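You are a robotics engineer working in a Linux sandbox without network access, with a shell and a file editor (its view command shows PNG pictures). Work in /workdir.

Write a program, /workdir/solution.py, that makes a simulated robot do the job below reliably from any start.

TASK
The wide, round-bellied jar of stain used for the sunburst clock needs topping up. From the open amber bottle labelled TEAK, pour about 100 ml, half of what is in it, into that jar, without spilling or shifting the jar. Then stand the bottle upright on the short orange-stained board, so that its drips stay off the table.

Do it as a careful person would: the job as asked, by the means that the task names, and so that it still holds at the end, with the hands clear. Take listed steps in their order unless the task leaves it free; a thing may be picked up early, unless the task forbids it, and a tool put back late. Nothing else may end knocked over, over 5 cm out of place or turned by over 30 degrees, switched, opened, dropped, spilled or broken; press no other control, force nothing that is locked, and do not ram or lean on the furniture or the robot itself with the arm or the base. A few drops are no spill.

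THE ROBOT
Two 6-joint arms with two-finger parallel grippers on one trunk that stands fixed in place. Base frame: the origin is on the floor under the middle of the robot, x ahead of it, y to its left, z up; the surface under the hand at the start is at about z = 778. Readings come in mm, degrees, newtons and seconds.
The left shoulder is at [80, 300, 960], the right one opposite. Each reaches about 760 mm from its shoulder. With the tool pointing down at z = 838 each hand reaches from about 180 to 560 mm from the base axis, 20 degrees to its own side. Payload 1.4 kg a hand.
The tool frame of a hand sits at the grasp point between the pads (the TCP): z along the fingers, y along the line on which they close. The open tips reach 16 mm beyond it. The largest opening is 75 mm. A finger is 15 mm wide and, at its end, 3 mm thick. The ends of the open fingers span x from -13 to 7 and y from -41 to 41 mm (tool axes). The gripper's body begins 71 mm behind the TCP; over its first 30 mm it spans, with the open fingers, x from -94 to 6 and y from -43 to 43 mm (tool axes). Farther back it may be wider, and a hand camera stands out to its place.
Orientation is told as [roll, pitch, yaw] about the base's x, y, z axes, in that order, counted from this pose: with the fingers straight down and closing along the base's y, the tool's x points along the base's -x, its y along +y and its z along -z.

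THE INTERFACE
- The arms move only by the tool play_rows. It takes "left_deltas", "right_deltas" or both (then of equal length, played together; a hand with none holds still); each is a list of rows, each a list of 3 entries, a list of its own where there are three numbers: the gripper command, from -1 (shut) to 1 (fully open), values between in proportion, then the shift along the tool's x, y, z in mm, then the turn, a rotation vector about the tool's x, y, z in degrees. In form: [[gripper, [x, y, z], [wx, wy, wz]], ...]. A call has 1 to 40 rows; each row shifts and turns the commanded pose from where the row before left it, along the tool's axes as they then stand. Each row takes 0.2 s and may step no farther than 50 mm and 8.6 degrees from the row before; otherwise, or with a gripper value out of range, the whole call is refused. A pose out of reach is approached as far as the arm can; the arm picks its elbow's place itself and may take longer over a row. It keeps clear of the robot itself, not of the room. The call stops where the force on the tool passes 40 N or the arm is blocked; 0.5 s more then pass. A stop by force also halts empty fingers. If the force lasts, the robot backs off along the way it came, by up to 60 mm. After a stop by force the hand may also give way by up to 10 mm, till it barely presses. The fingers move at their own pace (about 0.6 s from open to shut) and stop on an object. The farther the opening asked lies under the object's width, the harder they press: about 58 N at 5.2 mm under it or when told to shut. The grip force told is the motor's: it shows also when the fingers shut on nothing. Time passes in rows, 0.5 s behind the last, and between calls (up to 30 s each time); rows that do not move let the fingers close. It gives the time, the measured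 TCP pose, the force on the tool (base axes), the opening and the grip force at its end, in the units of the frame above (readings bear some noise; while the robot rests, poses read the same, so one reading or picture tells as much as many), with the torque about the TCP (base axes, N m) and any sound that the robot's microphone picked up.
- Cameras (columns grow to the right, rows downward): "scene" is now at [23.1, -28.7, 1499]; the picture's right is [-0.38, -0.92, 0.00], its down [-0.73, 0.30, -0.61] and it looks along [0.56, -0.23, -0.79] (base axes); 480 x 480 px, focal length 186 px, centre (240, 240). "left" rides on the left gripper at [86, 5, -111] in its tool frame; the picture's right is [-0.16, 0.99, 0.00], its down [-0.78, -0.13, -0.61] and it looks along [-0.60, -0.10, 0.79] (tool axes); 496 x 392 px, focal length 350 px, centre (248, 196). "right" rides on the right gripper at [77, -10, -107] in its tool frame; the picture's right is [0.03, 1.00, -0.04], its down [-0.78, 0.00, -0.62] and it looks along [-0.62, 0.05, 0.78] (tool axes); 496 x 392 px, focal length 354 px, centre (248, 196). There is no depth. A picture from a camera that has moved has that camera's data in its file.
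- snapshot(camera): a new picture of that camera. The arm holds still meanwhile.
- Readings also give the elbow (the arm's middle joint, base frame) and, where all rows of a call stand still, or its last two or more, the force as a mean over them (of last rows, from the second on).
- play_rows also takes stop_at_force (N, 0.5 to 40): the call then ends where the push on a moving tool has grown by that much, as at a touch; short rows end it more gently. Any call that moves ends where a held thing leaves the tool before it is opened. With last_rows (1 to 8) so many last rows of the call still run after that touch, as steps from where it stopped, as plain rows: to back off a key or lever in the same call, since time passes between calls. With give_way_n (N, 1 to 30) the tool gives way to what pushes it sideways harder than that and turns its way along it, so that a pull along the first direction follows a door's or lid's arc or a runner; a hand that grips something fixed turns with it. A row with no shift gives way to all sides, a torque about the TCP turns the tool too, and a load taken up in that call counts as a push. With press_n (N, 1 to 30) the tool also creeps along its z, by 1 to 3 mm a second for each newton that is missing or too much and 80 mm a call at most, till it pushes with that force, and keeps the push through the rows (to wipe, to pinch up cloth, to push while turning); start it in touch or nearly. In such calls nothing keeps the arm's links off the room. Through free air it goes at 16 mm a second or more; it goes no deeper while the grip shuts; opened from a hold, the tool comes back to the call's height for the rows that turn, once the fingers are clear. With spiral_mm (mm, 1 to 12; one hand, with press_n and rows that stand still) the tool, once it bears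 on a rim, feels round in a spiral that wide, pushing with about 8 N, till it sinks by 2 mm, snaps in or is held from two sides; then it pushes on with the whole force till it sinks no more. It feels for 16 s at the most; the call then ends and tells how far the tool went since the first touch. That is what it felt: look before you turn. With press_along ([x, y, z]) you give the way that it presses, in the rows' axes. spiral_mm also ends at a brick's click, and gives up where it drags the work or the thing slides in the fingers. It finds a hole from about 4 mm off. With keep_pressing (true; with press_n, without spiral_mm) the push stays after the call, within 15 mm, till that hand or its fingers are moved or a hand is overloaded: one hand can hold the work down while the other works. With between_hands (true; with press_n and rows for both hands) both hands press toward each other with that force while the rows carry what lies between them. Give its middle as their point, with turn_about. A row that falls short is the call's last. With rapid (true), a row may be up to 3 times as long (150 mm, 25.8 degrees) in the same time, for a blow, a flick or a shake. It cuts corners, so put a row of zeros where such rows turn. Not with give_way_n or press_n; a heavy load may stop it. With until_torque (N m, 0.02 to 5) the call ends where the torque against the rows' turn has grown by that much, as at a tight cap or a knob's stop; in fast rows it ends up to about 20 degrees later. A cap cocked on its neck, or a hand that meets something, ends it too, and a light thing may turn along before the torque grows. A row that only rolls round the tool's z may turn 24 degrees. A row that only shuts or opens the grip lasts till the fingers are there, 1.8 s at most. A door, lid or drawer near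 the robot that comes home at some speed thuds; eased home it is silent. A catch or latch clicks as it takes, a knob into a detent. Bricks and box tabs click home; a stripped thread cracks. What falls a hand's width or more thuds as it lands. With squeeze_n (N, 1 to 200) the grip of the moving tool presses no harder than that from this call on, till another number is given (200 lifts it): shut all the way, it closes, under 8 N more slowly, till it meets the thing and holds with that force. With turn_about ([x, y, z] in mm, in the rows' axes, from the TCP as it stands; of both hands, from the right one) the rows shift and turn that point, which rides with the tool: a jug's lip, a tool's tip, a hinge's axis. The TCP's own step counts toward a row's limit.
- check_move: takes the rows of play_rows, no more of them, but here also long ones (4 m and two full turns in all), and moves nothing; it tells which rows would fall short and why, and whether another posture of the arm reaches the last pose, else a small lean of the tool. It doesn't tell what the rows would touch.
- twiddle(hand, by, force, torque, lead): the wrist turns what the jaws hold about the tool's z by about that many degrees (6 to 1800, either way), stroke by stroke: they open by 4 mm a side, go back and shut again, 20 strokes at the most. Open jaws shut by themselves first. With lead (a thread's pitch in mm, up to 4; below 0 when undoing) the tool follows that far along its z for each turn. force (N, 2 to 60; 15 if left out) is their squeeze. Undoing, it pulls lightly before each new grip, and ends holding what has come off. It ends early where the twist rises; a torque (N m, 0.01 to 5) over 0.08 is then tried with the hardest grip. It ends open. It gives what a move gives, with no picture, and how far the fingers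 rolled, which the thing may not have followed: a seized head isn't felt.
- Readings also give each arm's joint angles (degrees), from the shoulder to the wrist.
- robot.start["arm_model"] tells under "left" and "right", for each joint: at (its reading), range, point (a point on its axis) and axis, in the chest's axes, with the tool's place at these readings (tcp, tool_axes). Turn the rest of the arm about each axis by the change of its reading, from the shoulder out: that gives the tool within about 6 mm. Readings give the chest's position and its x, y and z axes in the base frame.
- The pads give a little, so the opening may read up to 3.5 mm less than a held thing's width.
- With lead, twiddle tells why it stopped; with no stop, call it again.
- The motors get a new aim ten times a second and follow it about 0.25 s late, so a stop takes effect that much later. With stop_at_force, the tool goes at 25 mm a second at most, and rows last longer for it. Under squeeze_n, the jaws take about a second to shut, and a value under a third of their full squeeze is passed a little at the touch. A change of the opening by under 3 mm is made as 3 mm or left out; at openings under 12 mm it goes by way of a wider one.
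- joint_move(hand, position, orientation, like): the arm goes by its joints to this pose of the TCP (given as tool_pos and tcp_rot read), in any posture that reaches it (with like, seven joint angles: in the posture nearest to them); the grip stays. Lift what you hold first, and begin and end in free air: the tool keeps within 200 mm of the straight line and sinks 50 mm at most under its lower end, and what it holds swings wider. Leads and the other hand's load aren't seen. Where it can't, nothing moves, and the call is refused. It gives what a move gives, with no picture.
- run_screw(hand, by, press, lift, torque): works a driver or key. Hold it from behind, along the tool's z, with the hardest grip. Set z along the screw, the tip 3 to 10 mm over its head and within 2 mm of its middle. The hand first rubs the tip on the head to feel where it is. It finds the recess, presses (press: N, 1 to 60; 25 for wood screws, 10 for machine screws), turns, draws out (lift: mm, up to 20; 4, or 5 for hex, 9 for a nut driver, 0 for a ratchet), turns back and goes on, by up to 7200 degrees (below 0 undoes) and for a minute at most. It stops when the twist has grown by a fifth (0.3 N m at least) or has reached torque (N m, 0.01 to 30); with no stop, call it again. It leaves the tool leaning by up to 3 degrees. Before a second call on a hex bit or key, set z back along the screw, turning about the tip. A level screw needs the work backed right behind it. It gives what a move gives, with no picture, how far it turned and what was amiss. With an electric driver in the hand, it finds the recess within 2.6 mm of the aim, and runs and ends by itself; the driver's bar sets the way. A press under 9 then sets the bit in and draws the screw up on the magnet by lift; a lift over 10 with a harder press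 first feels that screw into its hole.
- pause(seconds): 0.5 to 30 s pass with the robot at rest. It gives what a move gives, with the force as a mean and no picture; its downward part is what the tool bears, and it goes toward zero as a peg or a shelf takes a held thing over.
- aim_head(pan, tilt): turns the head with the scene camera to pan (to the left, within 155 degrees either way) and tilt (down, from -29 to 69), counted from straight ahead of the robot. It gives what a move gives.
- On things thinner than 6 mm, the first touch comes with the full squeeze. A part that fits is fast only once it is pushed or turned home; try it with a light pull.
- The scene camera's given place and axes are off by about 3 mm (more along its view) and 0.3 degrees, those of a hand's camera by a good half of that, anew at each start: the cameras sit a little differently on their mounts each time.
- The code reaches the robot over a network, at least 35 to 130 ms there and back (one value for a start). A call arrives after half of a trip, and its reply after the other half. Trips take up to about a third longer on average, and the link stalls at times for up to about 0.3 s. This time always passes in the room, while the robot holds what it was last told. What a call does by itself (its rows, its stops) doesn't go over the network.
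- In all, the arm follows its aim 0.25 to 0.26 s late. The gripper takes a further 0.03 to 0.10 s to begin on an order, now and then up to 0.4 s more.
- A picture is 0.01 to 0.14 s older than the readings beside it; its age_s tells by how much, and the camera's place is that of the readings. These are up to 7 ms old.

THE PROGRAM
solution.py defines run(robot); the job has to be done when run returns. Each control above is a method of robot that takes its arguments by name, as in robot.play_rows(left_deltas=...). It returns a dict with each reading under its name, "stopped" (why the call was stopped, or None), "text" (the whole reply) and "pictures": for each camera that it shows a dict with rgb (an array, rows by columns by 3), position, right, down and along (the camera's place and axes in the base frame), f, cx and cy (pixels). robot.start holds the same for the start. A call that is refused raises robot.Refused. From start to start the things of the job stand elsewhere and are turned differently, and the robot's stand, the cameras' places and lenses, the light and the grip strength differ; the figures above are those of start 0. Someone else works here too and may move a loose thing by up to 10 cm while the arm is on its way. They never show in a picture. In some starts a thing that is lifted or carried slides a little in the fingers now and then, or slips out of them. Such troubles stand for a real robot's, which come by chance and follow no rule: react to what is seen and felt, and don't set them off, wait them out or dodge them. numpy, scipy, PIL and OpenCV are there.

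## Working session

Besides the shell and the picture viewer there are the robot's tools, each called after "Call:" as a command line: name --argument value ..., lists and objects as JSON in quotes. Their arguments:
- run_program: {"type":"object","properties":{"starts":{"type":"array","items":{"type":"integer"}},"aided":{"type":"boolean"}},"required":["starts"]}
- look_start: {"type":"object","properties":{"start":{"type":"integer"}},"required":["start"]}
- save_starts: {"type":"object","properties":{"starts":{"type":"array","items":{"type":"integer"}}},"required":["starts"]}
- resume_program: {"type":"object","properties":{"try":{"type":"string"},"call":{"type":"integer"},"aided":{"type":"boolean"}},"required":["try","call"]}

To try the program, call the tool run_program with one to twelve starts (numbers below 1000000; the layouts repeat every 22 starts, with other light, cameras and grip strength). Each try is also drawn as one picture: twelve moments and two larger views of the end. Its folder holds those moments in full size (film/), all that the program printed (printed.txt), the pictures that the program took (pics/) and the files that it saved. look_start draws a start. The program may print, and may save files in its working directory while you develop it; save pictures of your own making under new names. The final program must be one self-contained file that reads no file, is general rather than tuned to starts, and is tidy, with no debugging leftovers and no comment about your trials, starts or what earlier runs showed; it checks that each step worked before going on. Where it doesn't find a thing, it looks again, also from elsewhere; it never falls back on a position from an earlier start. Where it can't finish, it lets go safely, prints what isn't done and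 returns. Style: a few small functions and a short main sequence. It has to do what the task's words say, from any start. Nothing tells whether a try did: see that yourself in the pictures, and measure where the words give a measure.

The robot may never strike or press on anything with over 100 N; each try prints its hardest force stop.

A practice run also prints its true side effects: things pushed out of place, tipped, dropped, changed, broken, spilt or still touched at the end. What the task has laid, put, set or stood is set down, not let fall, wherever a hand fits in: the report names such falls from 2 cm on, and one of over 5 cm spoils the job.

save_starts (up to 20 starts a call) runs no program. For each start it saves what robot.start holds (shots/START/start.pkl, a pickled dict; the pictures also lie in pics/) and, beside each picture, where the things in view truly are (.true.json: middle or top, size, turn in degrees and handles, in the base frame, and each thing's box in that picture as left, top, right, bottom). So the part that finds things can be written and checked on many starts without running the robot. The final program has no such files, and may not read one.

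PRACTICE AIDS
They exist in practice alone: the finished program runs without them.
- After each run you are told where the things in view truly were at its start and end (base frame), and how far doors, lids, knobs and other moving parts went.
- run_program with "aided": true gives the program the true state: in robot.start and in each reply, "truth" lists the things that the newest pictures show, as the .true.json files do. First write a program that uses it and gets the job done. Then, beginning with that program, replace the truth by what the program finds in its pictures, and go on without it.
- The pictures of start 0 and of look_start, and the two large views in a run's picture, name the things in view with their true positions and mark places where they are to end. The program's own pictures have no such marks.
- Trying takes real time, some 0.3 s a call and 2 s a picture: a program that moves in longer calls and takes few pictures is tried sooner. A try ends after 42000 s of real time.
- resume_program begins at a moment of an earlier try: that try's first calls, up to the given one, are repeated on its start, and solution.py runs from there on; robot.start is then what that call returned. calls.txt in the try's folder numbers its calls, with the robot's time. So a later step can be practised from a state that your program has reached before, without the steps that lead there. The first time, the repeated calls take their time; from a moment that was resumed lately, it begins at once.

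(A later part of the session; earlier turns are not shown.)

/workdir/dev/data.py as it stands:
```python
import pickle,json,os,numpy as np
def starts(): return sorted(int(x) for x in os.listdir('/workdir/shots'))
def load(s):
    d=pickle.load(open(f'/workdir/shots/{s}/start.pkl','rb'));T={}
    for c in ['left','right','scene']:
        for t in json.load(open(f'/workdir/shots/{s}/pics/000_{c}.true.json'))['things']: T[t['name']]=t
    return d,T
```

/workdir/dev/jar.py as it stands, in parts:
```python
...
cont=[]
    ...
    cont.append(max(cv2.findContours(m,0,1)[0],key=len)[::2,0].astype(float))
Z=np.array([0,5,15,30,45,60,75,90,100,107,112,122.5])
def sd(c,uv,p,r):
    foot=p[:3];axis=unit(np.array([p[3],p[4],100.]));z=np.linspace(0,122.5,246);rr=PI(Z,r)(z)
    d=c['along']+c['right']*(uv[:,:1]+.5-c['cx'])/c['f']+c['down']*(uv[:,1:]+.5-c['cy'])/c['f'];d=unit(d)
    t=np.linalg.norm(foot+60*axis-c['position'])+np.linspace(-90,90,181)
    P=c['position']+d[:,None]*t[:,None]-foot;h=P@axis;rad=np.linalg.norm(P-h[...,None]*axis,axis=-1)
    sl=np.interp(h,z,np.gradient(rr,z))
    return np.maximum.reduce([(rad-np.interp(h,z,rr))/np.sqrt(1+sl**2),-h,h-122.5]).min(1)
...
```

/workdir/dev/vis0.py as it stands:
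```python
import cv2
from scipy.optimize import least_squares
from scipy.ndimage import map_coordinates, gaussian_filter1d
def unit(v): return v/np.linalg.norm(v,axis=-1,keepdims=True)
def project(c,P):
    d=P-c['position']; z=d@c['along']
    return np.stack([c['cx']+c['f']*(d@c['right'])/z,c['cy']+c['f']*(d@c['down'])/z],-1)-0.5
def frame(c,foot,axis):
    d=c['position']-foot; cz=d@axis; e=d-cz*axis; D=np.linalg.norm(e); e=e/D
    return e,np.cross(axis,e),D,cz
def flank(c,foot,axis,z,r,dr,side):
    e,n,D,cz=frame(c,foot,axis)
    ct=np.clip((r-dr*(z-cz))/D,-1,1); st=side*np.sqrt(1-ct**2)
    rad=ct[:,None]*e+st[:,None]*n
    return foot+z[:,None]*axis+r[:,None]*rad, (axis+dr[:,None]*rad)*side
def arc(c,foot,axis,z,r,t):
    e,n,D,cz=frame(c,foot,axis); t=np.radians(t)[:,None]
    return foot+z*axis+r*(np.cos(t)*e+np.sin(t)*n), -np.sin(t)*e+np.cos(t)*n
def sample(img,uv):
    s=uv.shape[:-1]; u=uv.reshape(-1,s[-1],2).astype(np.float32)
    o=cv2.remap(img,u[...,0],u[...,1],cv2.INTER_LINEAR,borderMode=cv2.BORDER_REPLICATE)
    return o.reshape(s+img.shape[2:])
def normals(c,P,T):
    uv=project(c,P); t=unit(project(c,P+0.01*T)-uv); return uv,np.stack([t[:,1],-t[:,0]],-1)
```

```bash
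cd /workdir/dev && sed -i '/^r0=/,$d' jar.py && cat >> jar.py <<'E'
r0=np.array([42,50,59,66,68.5,69,68,64,59,55,55,55.])
def res(x,w,fs):
    d=np.concatenate([sd(c,uv,x[12+5*i:17+5*i],x[:12]) for i,(c,uv) in enumerate(zip(pics,cont))])
    return np.concatenate([np.sign(d)*fs*np.sqrt(np.log1p((d/fs)**2)),w*(x[:12]-r0),[30*(x[5]-69)],1*(x[15:17]-x[20:22]),.1*x[15:17]])
x=np.r_[r0,[653,-11,795,0.1,0.1]*2]
for w,fs in((30,10),(1,1),(.2,.5)): s=least_squares(res,x,args=(w,fs),max_nfev=40);x=s.x
print(Z,x[:12],x[12:],np.median(abs(s.fun)),sep='\n')
ims=[]
for i,c in enumerate(pics):
    p=x[12+5*i:17+5*i];foot=p[:3];axis=unit(np.array([p[3],p[4],100.]));im=cv2.resize(c['rgb'],None,fx=3,fy=3,interpolation=cv2.INTER_CUBIC)
    for z,r in zip(Z,x[:12]):
        for u,v in project(c,arc(c,foot,axis,z,r,np.arange(-180,180,4.))[0]): cv2.circle(im,(int(3*u+1.5),int(3*v+1.5)),1,(0,255,0))
    for u,v in cont[i]: cv2.circle(im,(int(3*u+1),int(3*v+1)),1,(0,0,255))
    ims.append(im[(120,330)[i]:(120,330)[i]+600,500:1140])
cv2.imwrite('../v/a.png',np.hstack(ims)[...,::-1])
E
timeout 500 python3 jar.py
```

```text
[  0.    5.   15.   30.   45.   60.   75.   90.  100.  107.  112.  122.5]
[43.2 52.8 58.  63.  65.3 69.  66.  63.4 58.  54.6 41.  60.4]
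[652.6 -14.6 792.5  -0.6  -0.8 653.3 -12.7 789.3  -0.   -2.1]
0.4316021066045806
```

View /workdir/v/a.png

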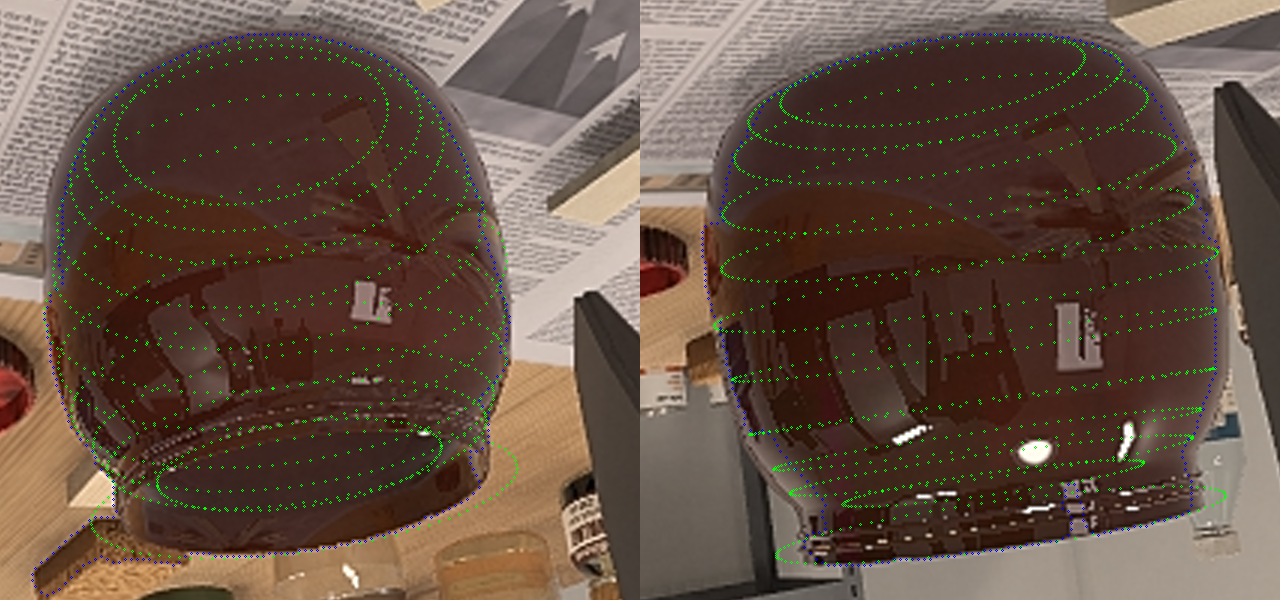

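```bash
cd /workdir/dev && python3 - <<'E'
s=open('jar.py').read()
s=s.replace("Z=np.array([0,5,15,30,45,60,75,90,100,107,112,122.5])","""cont=[(np.array([(46,270),(50,210),(68,150),(100,103),(150,62),(210,40),(280,33),(340,40),(400,70),(450,120),(485,190),(505,260),(512,330),(506,385),(490,425),(490,470),(465,500),(410,527),(340,545),(270,553),(200,553),(150,545),(120,522),(113,485),(85,450),(62,395),(49,330)])+[500,120]-1)/3,
(np.array([(706,225),(706,180),(716,130),(738,98),(780,70),(850,48),(930,36),(1010,33),(1080,38),(1130,55),(1170,100),(1200,160),(1218,230),(1228,310),(1226,380),(1214,425),(1196,462),(1200,505),(1100,535),(980,556),(880,564),(808,560),(797,515),(765,475),(735,410),(715,320)])+[-140,330]-1)/3]
Z=np.array([0,5,15,30,45,60,75,90,100,107,112,122.5])""")
s=s.replace("[30*(x[5]-69)]","[30*(x[5]-69),3*(x[11]-x[10]),(x[4]+x[6]-135.4)]")
open('jar.py','w').write(s)
E
timeout 500 python3 jar.py
```

```text
[  0.    5.   15.   30.   45.   60.   75.   90.  100.  107.  112.  122.5]
[42.3 55.5 61.4 67.  67.9 69.  67.4 64.5 60.3 55.9 53.1 53.1]
[653.5 -16.9 792.1  -0.3   0.4 652.1 -10.2 791.2  -0.3   0.3]
0.2150043118505143
```

```bash
cd /workdir/dev && cat > p1_geometry.py <<'E'
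"""Pours about 100 ml of teak stain into the round jar and stands the bottle on the stained board.

Lengths are in mm, angles in degrees. A pose is (rotation matrix, position); a round thing is
given by (foot, axis).
"""
import cv2
import numpy as np
from scipy.ndimage import gaussian_filter1d
from scipy.optimize import least_squares
from scipy.spatial.transform import Rotation

UP = np.array([0.0, 0.0, 1.0])
SIDE = {"left": 1, "right": -1}
TABLE = 778.0                       # nominal: the hand's camera and touch give the working heights
BOTTLE_Z = np.array([0, 8, 121, 128, 136, 166, 188.0])       # outer profile: heights and radii
BOTTLE_R = np.array([29, 33.1, 33.1, 31.4, 28.1, 14.5, 14.5])
LABEL_Z = (34.4, 91.1, 110.6)       # the label's white field, and the top of its orange band
JAR_Z = np.array([0, 5, 15, 30, 45, 60, 75, 90, 100, 107, 112, 122.5])
JAR_R = np.array([45, 55, 61.5, 66.5, 68.5, 69, 67.5, 64.5, 60.3, 56, 53.3, 53.3])
BOARD = np.array([130.0, 65.0, 16.0])
GRIP_HEIGHT, GRIP_PITCH, GRIP_DEPTH = 94.0, 20.0, 4.0
POUR_ML = 100.0


class Trouble(Exception):
    """A step did not work."""


# ---------------------------------------------------------------- geometry

def unit(v):
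    return v / (np.linalg.norm(v, axis=-1, keepdims=True) + 1e-12)


def turn(axis, angle):
    return Rotation.from_rotvec(np.asarray(axis, float) * np.radians(angle)[..., None]).as_matrix()


def heading(azimuth):
    a = np.radians(azimuth)
    return np.stack([np.cos(a), np.sin(a), 0 * a], -1)


def bearing(v):
    return np.degrees(np.arctan2(v[..., 1], v[..., 0]))


def angle_between(a, b):
    return np.degrees(np.arctan2(np.linalg.norm(np.cross(a, b)), a @ b))


def align(a, b):
    """The shortest rotation that takes direction a to direction b."""
    return turn(unit(np.cross(a, b)), angle_between(a, b))


def ramp(x, zero, one):
    return np.clip((x - zero) / (one - zero), 0, 1)


def grid(*axes):
    return np.stack(np.meshgrid(*axes, indexing="ij"), -1).reshape(-1, len(axes)).astype(float)


def rings(radii, angles, heights):
    r, a, z = grid(radii, angles, heights).T
    return r[:, None] * heading(a) + z[:, None] * UP


def project(picture, points):
    d = points - picture["position"]
    scale = picture["f"] / np.maximum(d @ picture["along"], 5.0)
    return np.stack([picture["cx"] + scale * (d @ picture["right"]),
                     picture["cy"] + scale * (d @ picture["down"])], -1) - 0.5


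def sample(image, pixels, outside=0.0):
    flat = pixels.reshape(-1, pixels.shape[-2], 2).astype(np.float32)
    values = cv2.remap(image, flat[..., 0], flat[..., 1], cv2.INTER_LINEAR, borderValue=(outside,) * 4)
    return values.reshape(pixels.shape[:-1] + image.shape[2:])


E
cat > p3_scene.py <<'E'
# ---------------------------------------------------------------- the scene camera

def colour_maps(picture):
    """How well each pixel fits the things' colours, judged against the grey room and the table."""
    rgb = picture["rgb"].astype(np.float32) + 1
    lit = rgb[rgb.sum(-1) > np.percentile(rgb.sum(-1), 35)]
    cast = np.median(lit / lit.mean(1, keepdims=True), 0)
    rgb, lit = rgb / cast, lit / cast
    wood = np.median(lit[lit[:, 0] / lit[:, 2] >= min(1.35, np.percentile(lit[:, 0] / lit[:, 2], 98))], 0)
    light = rgb[..., 0] / wood[0]
    warmth = np.log(rgb[..., 0] / rgb[..., 2]) / np.log(max(wood[0] / wood[2], 1.3))
    return {"white": ramp(warmth, 1.0, 0.3) * ramp(light, 0.4, 0.6),
            "amber": ramp(warmth, 0.6, 1.4) * ramp(light, 0.95, 0.6),
            "orange": ramp(warmth, 1.1, 1.6) * ramp(light, 0.7, 0.95),
            "maroon": ramp(warmth, 0.15, 0.45) * ramp(light, 0.6, 0.42)}


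def board_probes(yaw):
    def frame(grow):
        x, y = BOARD[:2] / 2 + grow
        return np.vstack([grid(np.linspace(-55, 55, 7), [-y, y], [BOARD[2]]), grid([-x, x], [-22, -8, 8, 22], [BOARD[2]])])
    spin = turn(UP, yaw).T
    return [("orange", 1, np.vstack([frame(-4), frame(-18)]) @ spin), ("orange", 0, frame(5) @ spin)]


# Each thing is a list of looks; a look is a list of (colour, wanted or not, points). The points are
# counted from the thing's foot, with x toward the camera.
LOOKS = {
    "bottle": [[("white", 1, rings([33], np.arange(-60, 61, 15), [44, 62, 82])),
                ("amber", 1, np.vstack([rings([33], np.arange(-75, 76, 15), [101]),
                                        rings([10, 25], np.arange(0, 360, 45), [122])])),
                ("amber", 0, rings([41], [-100, -80, 80, 100], [60, 90, 120])),
                ("white", 0, np.vstack([rings([33], np.arange(-45, 46, 15), [15]), rings([40], [-80, 80], [40, 60, 80])]))]],
    "jar": [[("maroon", 1, np.vstack([rings([30, 62], np.arange(0, 360, 30), [60]), rings([47], np.arange(0, 360, 30), [8, 118])])),
             ("maroon", 0, np.vstack([rings([76], [-105, -90, -75, 75, 90, 105], [60]), rings([61], np.arange(140, 221, 20), [126]),
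                                      rings([73], np.arange(-50, 51, 20), [15])]))]],
    "board": [board_probes(yaw) for yaw in np.arange(0.0, 180, 7.5)],
}


def match(picture, look, feet):
    """How well a look fits at each of the feet, from 0 to 1; hidden parts count little."""
    toward = unit((picture["position"] - feet) * [1, 1, 0])
    axes = np.stack([toward, np.cross(UP, toward), 0 * toward + UP], 1)
    score = 1.0
    for colour, wanted, points in look:
        pixels = project(picture, feet[:, None] + points @ axes)
        seen = sample(picture["clear"], pixels)
        agree = 1 - abs(sample(picture["maps"][colour], pixels) - wanted)
        score = score * (agree * seen).sum(1) / np.maximum(seen.sum(1), 0.4 * len(points))
    return score


def spot(picture, name, near=None, reach=140):
    """Where a thing's foot is in a scene picture (None if it is not seen), near a place or anywhere."""
    if near is None:
        feet = grid(np.arange(-400, 900, 10), np.arange(-1150, 1150, 10), [TABLE])
        feet = feet[np.hypot(feet[:, 0] - 60, abs(feet[:, 1]) - 300) < 850]
    else:
        feet = near + grid(np.arange(-reach, reach + 1, 6), np.arange(-reach, reach + 1, 6), [0])
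    feet = feet[np.argsort(-match(picture, [LOOKS[name][0][name == "bottle"]], feet))[:1200]]
    for step in (2.5, 0.6, 0.0):
        scores = np.array([match(picture, look, feet) for look in LOOKS[name]])
        which, best = np.unravel_index(scores.argmax(), scores.shape)
        foot = feet[best]
        feet = foot + step * grid(range(-4, 5), range(-4, 5), [0])
    return foot, scores.max(), which


E
cat > t_scene.py <<'E'
from data import *
import time,sys
exec(open('p1_geometry.py').read());exec(open('p3_scene.py').read())
N={'bottle':'teak stain bottle','jar':'round stain jar','board':'stained sample board'}
out={n:[] for n in N};t0=time.time()
for s in starts():
    d,T=load(s);c=d['pictures']['scene'];c['maps']=colour_maps(c)
    for n in N:
        c['clear']=np.ones((480,480),np.float32)
        f,sc,_=spot(c,n);t=T[N[n]];P=np.array(t['centre']);h=t['size'][2]/2
        P2=c['position']+(P-c['position'])*(TABLE+h-c['position'][2])/(P[2]-c['position'][2])
        u,v=project(c,P);cv2.circle(c['clear'],(int(u),int(v)),int(90*c['f']/((P-c['position'])@c['along'])),0,-1)
        f2,sc2,_=spot(c,n)
        out[n].append([s,*(f-P2)[:2],sc,sc2,*f2[:2]])
print(time.time()-t0)
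np.set_printoptions(precision=2,suppress=True,linewidth=200)
for n,o in out.items():
    o=np.array(o);e=np.hypot(o[:,1],o[:,2]);g=e<25
    print(n,'mean',o[g,1:3].mean(0),'sd',o[g,1:3].std(0),'max',e[g].max(),'bad',o[~g,:4].tolist())
    print('  low',o[g][np.argsort(o[g,3])[:5]][:,[0,3]].ravel(),'median',np.median(o[:,3]).round(2),'\n  rivals',o[np.argsort(-o[:,4])[:4]][:,[0,4,5,6]].ravel())
a=np.array(out['bottle'])[:,1:3]-np.array(out['board'])[:,1:3];a=a[abs(a).max(1)<25];print('bottle-board',a.mean(0),a.std(0))
E
python3 t_scene.py
```

```text
30.295831441879272
bottle mean [-0.53 -0.51] sd [3.45 4.11] max 12.86584858148462 bad [[15.0, 228.70000000000005, -14.0, 0.3477264642715454], [37.0, 223.79999999999995, -15.200000000000003, 0.3421939015388489]]
  low [63.    0.33 35.    0.34 26.    0.35 13.    0.36  4.    0.37] median 0.51 
  rivals [  28.      0.36  131.9  -784.4    15.      0.35  613.7   -75.     37.      0.34  608.8   -76.2    62.      0.33  516.2   -18.8 ]
jar mean [-0.42 -0.6 ] sd [4.77 4.91] max 14.901442334509328 bad []
  low [10.    0.82 40.    0.84 29.    0.84  4.    0.85  8.    0.86] median 0.92 
  rivals [   62.       0.6    533.1   -928.8     63.       0.6    484.3  -1002.4     36.       0.58   161.3    631.9     57.       0.58   182.5    652.5 ]
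board mean [ 1.37 -0.1 ] sd [3.33 3.46] max 11.645288402128434 bad [[5.0, -34.31029266223669, -31.317375936660596, 0.35409125685691833], [27.0, -31.12790082184148, -28.66247388215629, 0.34044986963272095], [49.0, 641.8970471089136, -92.16727097926105, 0.17164947092533112]]
  low [18.    0.76 55.    0.78 72.    0.79 35.    0.8  54.    0.81] median 0.89 
  rivals [  12.      0.35  700.    333.1    15.      0.34  649.4  -216.9    57.      0.34  639.4  -177.5    55.      0.32  668.7  -211.3 ]
bottle-board [-1.85 -0.21] [1.58 2.64]
```

```bash
cd /workdir && ls -la . dev runs && cat dev/p1_geometry.py dev/p3_scene.py
```

```text
.:
total 52
drwxr-xr-x  8 agent agent 4096 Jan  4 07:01 .
drwxr-xr-x 22 root  root  4096 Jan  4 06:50 ..
drwxr-xr-x  2 agent agent 4096 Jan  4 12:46 dev
-rw-r--r--  1 agent agent  775 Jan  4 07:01 mont.py
drwxr-xr-x  2 agent agent 4096 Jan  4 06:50 pics
drwxr-xr-x 12 agent agent 4096 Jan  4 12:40 runs
drwxr-xr-x 70 agent agent 4096 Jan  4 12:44 shots
-rw-r--r--  1 agent agent 9638 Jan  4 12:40 solution.py
drwxr-xr-x  3 agent agent 4096 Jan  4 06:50 start0
-rw-r--r--  1 agent agent  793 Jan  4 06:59 tab.py
drwxr-xr-x  2 agent agent 4096 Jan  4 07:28 v

dev:
total 84
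drwxr-xr-x 2 agent agent 4096 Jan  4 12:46 .
drwxr-xr-x 8 agent agent 4096 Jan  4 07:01 ..
-rw-r--r-- 1 agent agent 2195 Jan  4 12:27 base0.py
-rw-r--r-- 1 agent agent 1159 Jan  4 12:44 crops.py
-rw-r--r-- 1 agent agent  347 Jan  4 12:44 data.py
-rw-r--r-- 1 agent agent 1244 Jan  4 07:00 e1.py
-rw-r--r-- 1 agent agent 2178 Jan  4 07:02 e2.py
-rw-r--r-- 1 agent agent  482 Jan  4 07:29 e3.py
-rw-r--r-- 1 agent agent 5873 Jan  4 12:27 e4.py
-rw-r--r-- 1 agent agent  392 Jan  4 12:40 e5.py
-rw-r--r-- 1 agent agent 1280 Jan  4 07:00 feas.py
-rw-r--r-- 1 agent agent 3011 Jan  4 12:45 jar.py
-rw-r--r-- 1 agent agent 1420 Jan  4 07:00 kin.py
-rw-r--r-- 1 agent agent 1916 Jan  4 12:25 lib4.py
-rw-r--r-- 1 agent agent 2723 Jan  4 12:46 p1_geometry.py
-rw-r--r-- 1 agent agent 3776 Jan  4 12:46 p3_scene.py
-rw-r--r-- 1 agent agent 3130 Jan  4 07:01 shape.py
-rw-r--r-- 1 agent agent 1290 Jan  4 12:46 t_scene.py
-rw-r--r-- 1 agent agent 1184 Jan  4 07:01 vis0.py
-rw-r--r-- 1 agent agent 2531 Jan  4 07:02 vis1.py

runs:
total 48
drwxr-xr-x 12 agent agent 4096 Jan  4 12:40 .
drwxr-xr-x  8 agent agent 4096 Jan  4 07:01 ..
drwxr-xr-x  4 agent agent 4096 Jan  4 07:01 003_start2
drwxr-xr-x  4 agent agent 4096 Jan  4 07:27 004_start2
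drwxr-xr-x  4 agent agent 4096 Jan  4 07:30 005_start0
drwxr-xr-x  4 agent agent 4096 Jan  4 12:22 006_start1
drwxr-xr-x  4 agent agent 4096 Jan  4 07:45 006_start2
drwxr-xr-x  4 agent agent 4096 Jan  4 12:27 007_start2
drwxr-xr-x  4 agent agent 4096 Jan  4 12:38 008_start1
drwxr-xr-x  4 agent agent 4096 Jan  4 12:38 008_start2
drwxr-xr-x  4 agent agent 4096 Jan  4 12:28 008_start7
drwxr-xr-x  3 agent agent 4096 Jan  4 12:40 009_start1
"""Pours about 100 ml of teak stain into the round jar and stands the bottle on the stained board.

Lengths are in mm, angles in degrees. A pose is (rotation matrix, position); a round thing is
given by (foot, axis).
"""
import cv2
import numpy as np
from scipy.ndimage import gaussian_filter1d
from scipy.optimize import least_squares
from scipy.spatial.transform import Rotation

UP = np.array([0.0, 0.0, 1.0])
SIDE = {"left": 1, "right": -1}
TABLE = 778.0                       # nominal: the hand's camera and touch give the working heights
BOTTLE_Z = np.array([0, 8, 121, 128, 136, 166, 188.0])       # outer profile: heights and radii
BOTTLE_R = np.array([29, 33.1, 33.1, 31.4, 28.1, 14.5, 14.5])
LABEL_Z = (34.4, 91.1, 110.6)       # the label's white field, and the top of its orange band
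JAR_Z = np.array([0, 5, 15, 30, 45, 60, 75, 90, 100, 107, 112, 122.5])
JAR_R = np.array([45, 55, 61.5, 66.5, 68.5, 69, 67.5, 64.5, 60.3, 56, 53.3, 53.3])
BOARD = np.array([130.0, 65.0, 16.0])
GRIP_HEIGHT, GRIP_PITCH, GRIP_DEPTH = 94.0, 20.0, 4.0
POUR_ML = 100.0


class Trouble(Exception):
    """A step did not work."""


# ---------------------------------------------------------------- geometry

def unit(v):
    return v / (np.linalg.norm(v, axis=-1, keepdims=True) + 1e-12)


def turn(axis, angle):
    return Rotation.from_rotvec(np.asarray(axis, float) * np.radians(angle)[..., None]).as_matrix()


def heading(azimuth):
    a = np.radians(azimuth)
    return np.stack([np.cos(a), np.sin(a), 0 * a], -1)


def bearing(v):
    return np.degrees(np.arctan2(v[..., 1], v[..., 0]))


def angle_between(a, b):
    return np.degrees(np.arctan2(np.linalg.norm(np.cross(a, b)), a @ b))


def align(a, b):
    """The shortest rotation that takes direction a to direction b."""
    return turn(unit(np.cross(a, b)), angle_between(a, b))


def ramp(x, zero, one):
    return np.clip((x - zero) / (one - zero), 0, 1)


def grid(*axes):
    return np.stack(np.meshgrid(*axes, indexing="ij"), -1).reshape(-1, len(axes)).astype(float)


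def rings(radii, angles, heights):
    r, a, z = grid(radii, angles, heights).T
    return r[:, None] * heading(a) + z[:, None] * UP


def project(picture, points):
    d = points - picture["position"]
    scale = picture["f"] / np.maximum(d @ picture["along"], 5.0)
    return np.stack([picture["cx"] + scale * (d @ picture["right"]),
                     picture["cy"] + scale * (d @ picture["down"])], -1) - 0.5


def sample(image, pixels, outside=0.0):
    flat = pixels.reshape(-1, pixels.shape[-2], 2).astype(np.float32)
    values = cv2.remap(image, flat[..., 0], flat[..., 1], cv2.INTER_LINEAR, borderValue=(outside,) * 4)
    return values.reshape(pixels.shape[:-1] + image.shape[2:])


# ---------------------------------------------------------------- the scene camera

def colour_maps(picture):
    """How well each pixel fits the things' colours, judged against the grey room and the table."""
    rgb = picture["rgb"].astype(np.float32) + 1
    lit = rgb[rgb.sum(-1) > np.percentile(rgb.sum(-1), 35)]
    cast = np.median(lit / lit.mean(1, keepdims=True), 0)
    rgb, lit = rgb / cast, lit / cast
    wood = np.median(lit[lit[:, 0] / lit[:, 2] >= min(1.35, np.percentile(lit[:, 0] / lit[:, 2], 98))], 0)
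    light = rgb[..., 0] / wood[0]
    warmth = np.log(rgb[..., 0] / rgb[..., 2]) / np.log(max(wood[0] / wood[2], 1.3))
    return {"white": ramp(warmth, 1.0, 0.3) * ramp(light, 0.4, 0.6),
            "amber": ramp(warmth, 0.6, 1.4) * ramp(light, 0.95, 0.6),
            "orange": ramp(warmth, 1.1, 1.6) * ramp(light, 0.7, 0.95),
            "maroon": ramp(warmth, 0.15, 0.45) * ramp(light, 0.6, 0.42)}


def board_probes(yaw):
    def frame(grow):
        x, y = BOARD[:2] / 2 + grow
        return np.vstack([grid(np.linspace(-55, 55, 7), [-y, y], [BOARD[2]]), grid([-x, x], [-22, -8, 8, 22], [BOARD[2]])])
    spin = turn(UP, yaw).T
    return [("orange", 1, np.vstack([frame(-4), frame(-18)]) @ spin), ("orange", 0, frame(5) @ spin)]


# Each thing is a list of looks; a look is a list of (colour, wanted or not, points). The points are
# counted from the thing's foot, with x toward the camera.
LOOKS = {
    "bottle": [[("white", 1, rings([33], np.arange(-60, 61, 15), [44, 62, 82])),
                ("amber", 1, np.vstack([rings([33], np.arange(-75, 76, 15), [101]),
                                        rings([10, 25], np.arange(0, 360, 45), [122])])),
                ("amber", 0, rings([41], [-100, -80, 80, 100], [60, 90, 120])),
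                ("white", 0, np.vstack([rings([33], np.arange(-45, 46, 15), [15]), rings([40], [-80, 80], [40, 60, 80])]))]],
    "jar": [[("maroon", 1, np.vstack([rings([30, 62], np.arange(0, 360, 30), [60]), rings([47], np.arange(0, 360, 30), [8, 118])])),
             ("maroon", 0, np.vstack([rings([76], [-105, -90, -75, 75, 90, 105], [60]), rings([61], np.arange(140, 221, 20), [126]),
                                      rings([73], np.arange(-50, 51, 20), [15])]))]],
    "board": [board_probes(yaw) for yaw in np.arange(0.0, 180, 7.5)],
}


def match(picture, look, feet):
    """How well a look fits at each of the feet, from 0 to 1; hidden parts count little."""
    toward = unit((picture["position"] - feet) * [1, 1, 0])
    axes = np.stack([toward, np.cross(UP, toward), 0 * toward + UP], 1)
    score = 1.0
    for colour, wanted, points in look:
        pixels = project(picture, feet[:, None] + points @ axes)
        seen = sample(picture["clear"], pixels)
        agree = 1 - abs(sample(picture["maps"][colour], pixels) - wanted)
        score = score * (agree * seen).sum(1) / np.maximum(seen.sum(1), 0.4 * len(points))
    return score


def spot(picture, name, near=None, reach=140):
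    """Where a thing's foot is in a scene picture (None if it is not seen), near a place or anywhere."""
    if near is None:
        feet = grid(np.arange(-400, 900, 10), np.arange(-1150, 1150, 10), [TABLE])
        feet = feet[np.hypot(feet[:, 0] - 60, abs(feet[:, 1]) - 300) < 850]
    else:
        feet = near + grid(np.arange(-reach, reach + 1, 6), np.arange(-reach, reach + 1, 6), [0])
    feet = feet[np.argsort(-match(picture, [LOOKS[name][0][name == "bottle"]], feet))[:1200]]
    for step in (2.5, 0.6, 0.0):
        scores = np.array([match(picture, look, feet) for look in LOOKS[name]])
        which, best = np.unravel_index(scores.argmax(), scores.shape)
        foot = feet[best]
        feet = foot + step * grid(range(-4, 5), range(-4, 5), [0])
    return foot, scores.max(), which
```

```bash
cd /workdir && cat dev/kin.py dev/base0.py dev/vis0.py dev/vis1.py
```

```text
import numpy as np
from scipy.spatial.transform import Rotation as Rot
UP=np.array([0,0,1.])
SIDE={'left':1,'right':-1}
def rot(axis,deg):
    return Rot.from_rotvec(np.asarray(axis,float)*np.radians(np.asarray(deg,float))[...,None]).as_matrix()
def ik(hand,R,p):
    """joint angles (own convention) and margin in degrees"""
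    w=p-R@np.array([44.,0,166.3])-np.array([60.,300*SIDE[hand],960.])
    az=np.arctan2(w[...,1],w[...,0])
    e=np.stack([np.cos(az),np.sin(az),0*az],-1); n=np.stack([-np.sin(az),np.cos(az),0*az],-1)
    z=R[...,2]
    yaw=np.arcsin(np.clip((z*n).sum(-1),-1,1))
    pit=np.arctan2(-z[...,2],(z*e).sum(-1))
    x0=-(e*np.sin(pit)[...,None]+UP*np.cos(pit)[...,None])
    roll=np.arctan2(-(x0*R[...,1]).sum(-1),(x0*R[...,0]).sum(-1))
    r=np.hypot(w[...,0],w[...,1])-74*np.cos(pit)-20; h=w[...,2]+74*np.sin(pit)
    a,b=264.,np.hypot(245,60); d=np.hypot(r,h)
    bend=np.arccos(np.clip((d*d-a*a-b*b)/(2*a*b),-1,1))
    q2=np.arctan2(r,h)-np.arctan2(b*np.sin(bend),a+b*np.cos(bend))
    q4=bend+np.arctan2(60,245)
    q5=pit-q2-q4+np.pi/2
    q=np.degrees(np.stack([az,q2,q4,q5,yaw,roll],-1))
    lo=np.array([-148,-88,30,-88,-88,-118]);hi=np.array([148,118,175,88,88,118])
    return q,np.minimum(q-lo,hi-q).min(-1)
def side_R(az,pitch):
    """tool pointing along azimuth az, pitched down by pitch"""
    base=np.array([[0,0,1.],[0,1,0],[-1,0,0]])
    return rot(UP,az)@rot([0,1,0],pitch)@base
import pickle
class Log:
    def __init__(s,robot): s._r=robot; s.start=robot.start; s.Refused=robot.Refused; s.items=[('start',{},s._strip(robot.start))]
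    def _strip(s,r):
        d=dict(r); d['pictures']={k:{a:b for a,b in v.items()} for k,v in r.get('pictures',{}).items()}; return d
    def __getattr__(s,n):
        f=getattr(s._r,n)
        def g(**k):
            assert len(s.items)<600; r=f(**k); s.items.append((n,k,s._strip(r))); return r
        return g
    def save(s): pickle.dump(s.items,open('log.pkl','wb'))
def pose(r,h):
    return Rot.from_euler('xyz',r[h+'_tcp_rot'],degrees=True).as_matrix()@np.diag([-1.,1,-1]),np.array(r[h+'_tool_pos'],float)
class Arm:
    def __init__(s,robot,h): s.robot=robot;s.h=h;s.R,s.p=pose(robot.start,h);s.g=1.;s.last=robot.start
    def play(s,poses,**k):
        for i in range(0,len(poses),40):
            rows=[]
            for R,p in poses[i:i+40]:
                rows.append([s.g,(s.R.T@(p-s.p)).tolist(),Rot.from_matrix(s.R.T@R).as_rotvec(degrees=True).tolist()]); s.R,s.p=R,p
            s.last=s.robot.play_rows(**{s.h+'_deltas':rows},**k)
            R,p=pose(s.last,s.h)
            note(f"t {s.last['t']:.1f}",s.h,'cmd',s.p.round(1),'err',(p-s.p).round(1),Rot.from_matrix(R@s.R.T).as_rotvec(degrees=True).round(1),'F',s.last[s.h+'_ft_force'],'w',s.last[s.h+'_width'],s.last['stopped'],list(s.last['pictures']))
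            if s.last['stopped'] or 'out of reach' in s.last['text']: raise RuntimeError([l for l in s.last['text'].split('\n') if 'row' in l])
        return s.last
    def line(s,R,p,mm=25,deg=7):
        p=np.array(p,float);w=Rot.from_matrix(R@s.R.T).as_rotvec()
        n=int(max(1,np.ceil(np.linalg.norm(p-s.p)/mm),np.ceil(np.degrees(np.linalg.norm(w))/deg)))
        return [(Rot.from_rotvec(w*i/n).as_matrix()@s.R,s.p+(p-s.p)*i/n) for i in range(1,n+1)]
    def go(s,R,p,mm=25,deg=7,**k): return s.play(s.line(R,p,mm,deg),**k)
def thing(r,n):
    t=r.get('truth')
    if isinstance(t,dict): t=t.get('things',t)
    for x in t or []:
        if x['name']==n: return x
def run(robot):
    L=Log(robot)
    try: main(L)
    finally: L.save()
def note(*a):
    with open('notes.txt','a') as f: print(*a,file=f)
import cv2
from scipy.optimize import least_squares
from scipy.ndimage import map_coordinates, gaussian_filter1d
def unit(v): return v/np.linalg.norm(v,axis=-1,keepdims=True)
def project(c,P):
    d=P-c['position']; z=d@c['along']
    return np.stack([c['cx']+c['f']*(d@c['right'])/z,c['cy']+c['f']*(d@c['down'])/z],-1)-0.5
def frame(c,foot,axis):
    d=c['position']-foot; cz=d@axis; e=d-cz*axis; D=np.linalg.norm(e); e=e/D
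    return e,np.cross(axis,e),D,cz
def flank(c,foot,axis,z,r,dr,side):
    e,n,D,cz=frame(c,foot,axis)
    ct=np.clip((r-dr*(z-cz))/D,-1,1); st=side*np.sqrt(1-ct**2)
    rad=ct[:,None]*e+st[:,None]*n
    return foot+z[:,None]*axis+r[:,None]*rad, (axis+dr[:,None]*rad)*side
def arc(c,foot,axis,z,r,t):
    e,n,D,cz=frame(c,foot,axis); t=np.radians(t)[:,None]
    return foot+z*axis+r*(np.cos(t)*e+np.sin(t)*n), -np.sin(t)*e+np.cos(t)*n
def sample(img,uv):
    s=uv.shape[:-1]; u=uv.reshape(-1,s[-1],2).astype(np.float32)
    o=cv2.remap(img,u[...,0],u[...,1],cv2.INTER_LINEAR,borderMode=cv2.BORDER_REPLICATE)
    return o.reshape(s+img.shape[2:])
def normals(c,P,T):
    uv=project(c,P); t=unit(project(c,P+0.01*T)-uv); return uv,np.stack([t[:,1],-t[:,0]],-1)
def bottle_edges(c,foot,axis):
    o=[]
    for s in (1,-1):
        z=np.linspace(10,118,28);o.append(flank(c,foot,axis,z,0*z+33.2,0*z,s))
        z=np.linspace(138,162,10);o.append(flank(c,foot,axis,z,26.3-.455*(z-140),0*z-.455,s))
        z=np.linspace(178,186,4);o.append(flank(c,foot,axis,z,0*z+14.5,0*z,s))
    for z in (34.4,91.1,110.6): o.append(arc(c,foot,axis,z,33.2,np.linspace(-62,62,18)))
    o.append(arc(c,foot,axis,188,14.5,np.linspace(-60,60,8)))
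    return np.vstack([a for a,b in o]),np.vstack([b for a,b in o])
def edge_maps(c,sigma):
    img=cv2.GaussianBlur(np.sqrt(c['rgb'].astype(np.float32)),(0,0),sigma)
    gx=cv2.Sobel(img,-1,1,0)*sigma/8;gy=cv2.Sobel(img,-1,0,1)*sigma/8
    xx,xy,yy=(gx*gx).sum(-1),(gx*gy).sum(-1),(gy*gy).sum(-1)
    return np.dstack([xx-yy,2*xy])/(xx+yy+0.25**2)[...,None]
def search(c,edges,foot,axis,reach=40):
    M=edge_maps(c,2.5);pad=200;h,w=M.shape[:2];M=np.pad(M,((pad,pad),(pad,pad),(0,0)))
    mid=foot+90*axis;ray=unit(mid-c['position']);dist=(mid-c['position'])@c['along'];best=(-9,)
    k=min(int(reach*c['f']/dist),pad//2-1)
    for sc in np.arange(.85,1.16,.03):
        for tw in (-5,-2.5,0,2.5,5):
            a=rot(ray,tw)@axis;m=c['position']+(mid-c['position'])*sc
            uv,n=normals(c,*edges(c,m-90*a,a));S=0
            for (u,v),(nx,ny) in zip(np.round(uv).astype(int),n):
                if -pad//2<u<w+pad//2 and -pad//2<v<h+pad//2: S=S+M[pad+v-k:pad+v+k+1:2,pad+u-k:pad+u+k+1:2]@np.float32([nx*nx-ny*ny,2*nx*ny])
            i,j=np.unravel_index(S.argmax(),S.shape)
            if S.max()>best[0]: best=(S.max(),m-90*a+((2*j-k)*c['right']+(2*i-k)*c['down'])*dist*sc/c['f'],a)
    return best[1],best[2],best[0]/len(uv)
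def refine(c,edges,foot,axis,ranges=(7,5,4,3,2,1.5)):
    img=np.sqrt(c['rgb'].astype(np.float32));h,w=img.shape[:2]
    for rng in ranges:
        P,T=edges(c,foot,axis);uv,n=normals(c,P,T);d=np.arange(-rng,rng+.01,.1)
        g=np.linalg.norm(sample(img,uv[:,None]+n[:,None]*(d[:,None]+.7))-sample(img,uv[:,None]+n[:,None]*(d[:,None]-.7)),axis=-1)
        g=gaussian_filter1d(g,3,axis=1);tg=uv+n*d[g.argmax(1)][:,None]
        ok=(uv[:,1]>2)&(uv[:,1]<h-2)&(uv[:,0]>2)&(uv[:,0]<w-2)&(g.max(1)>.4)
        e,b=frame(c,foot,axis)[:2]
        def at(x): return foot+x[:3],unit(axis+(x[3]*e+x[4]*b)/100)
        def res(x): return ((project(c,edges(c,*at(x))[0])-tg)*n).sum(1)[ok]
        s=least_squares(res,np.zeros(5),loss='cauchy',f_scale=rng/4,diff_step=None);foot,axis=at(s.x)
    return foot,axis,(abs(s.fun)<.6).sum()/len(uv)
```

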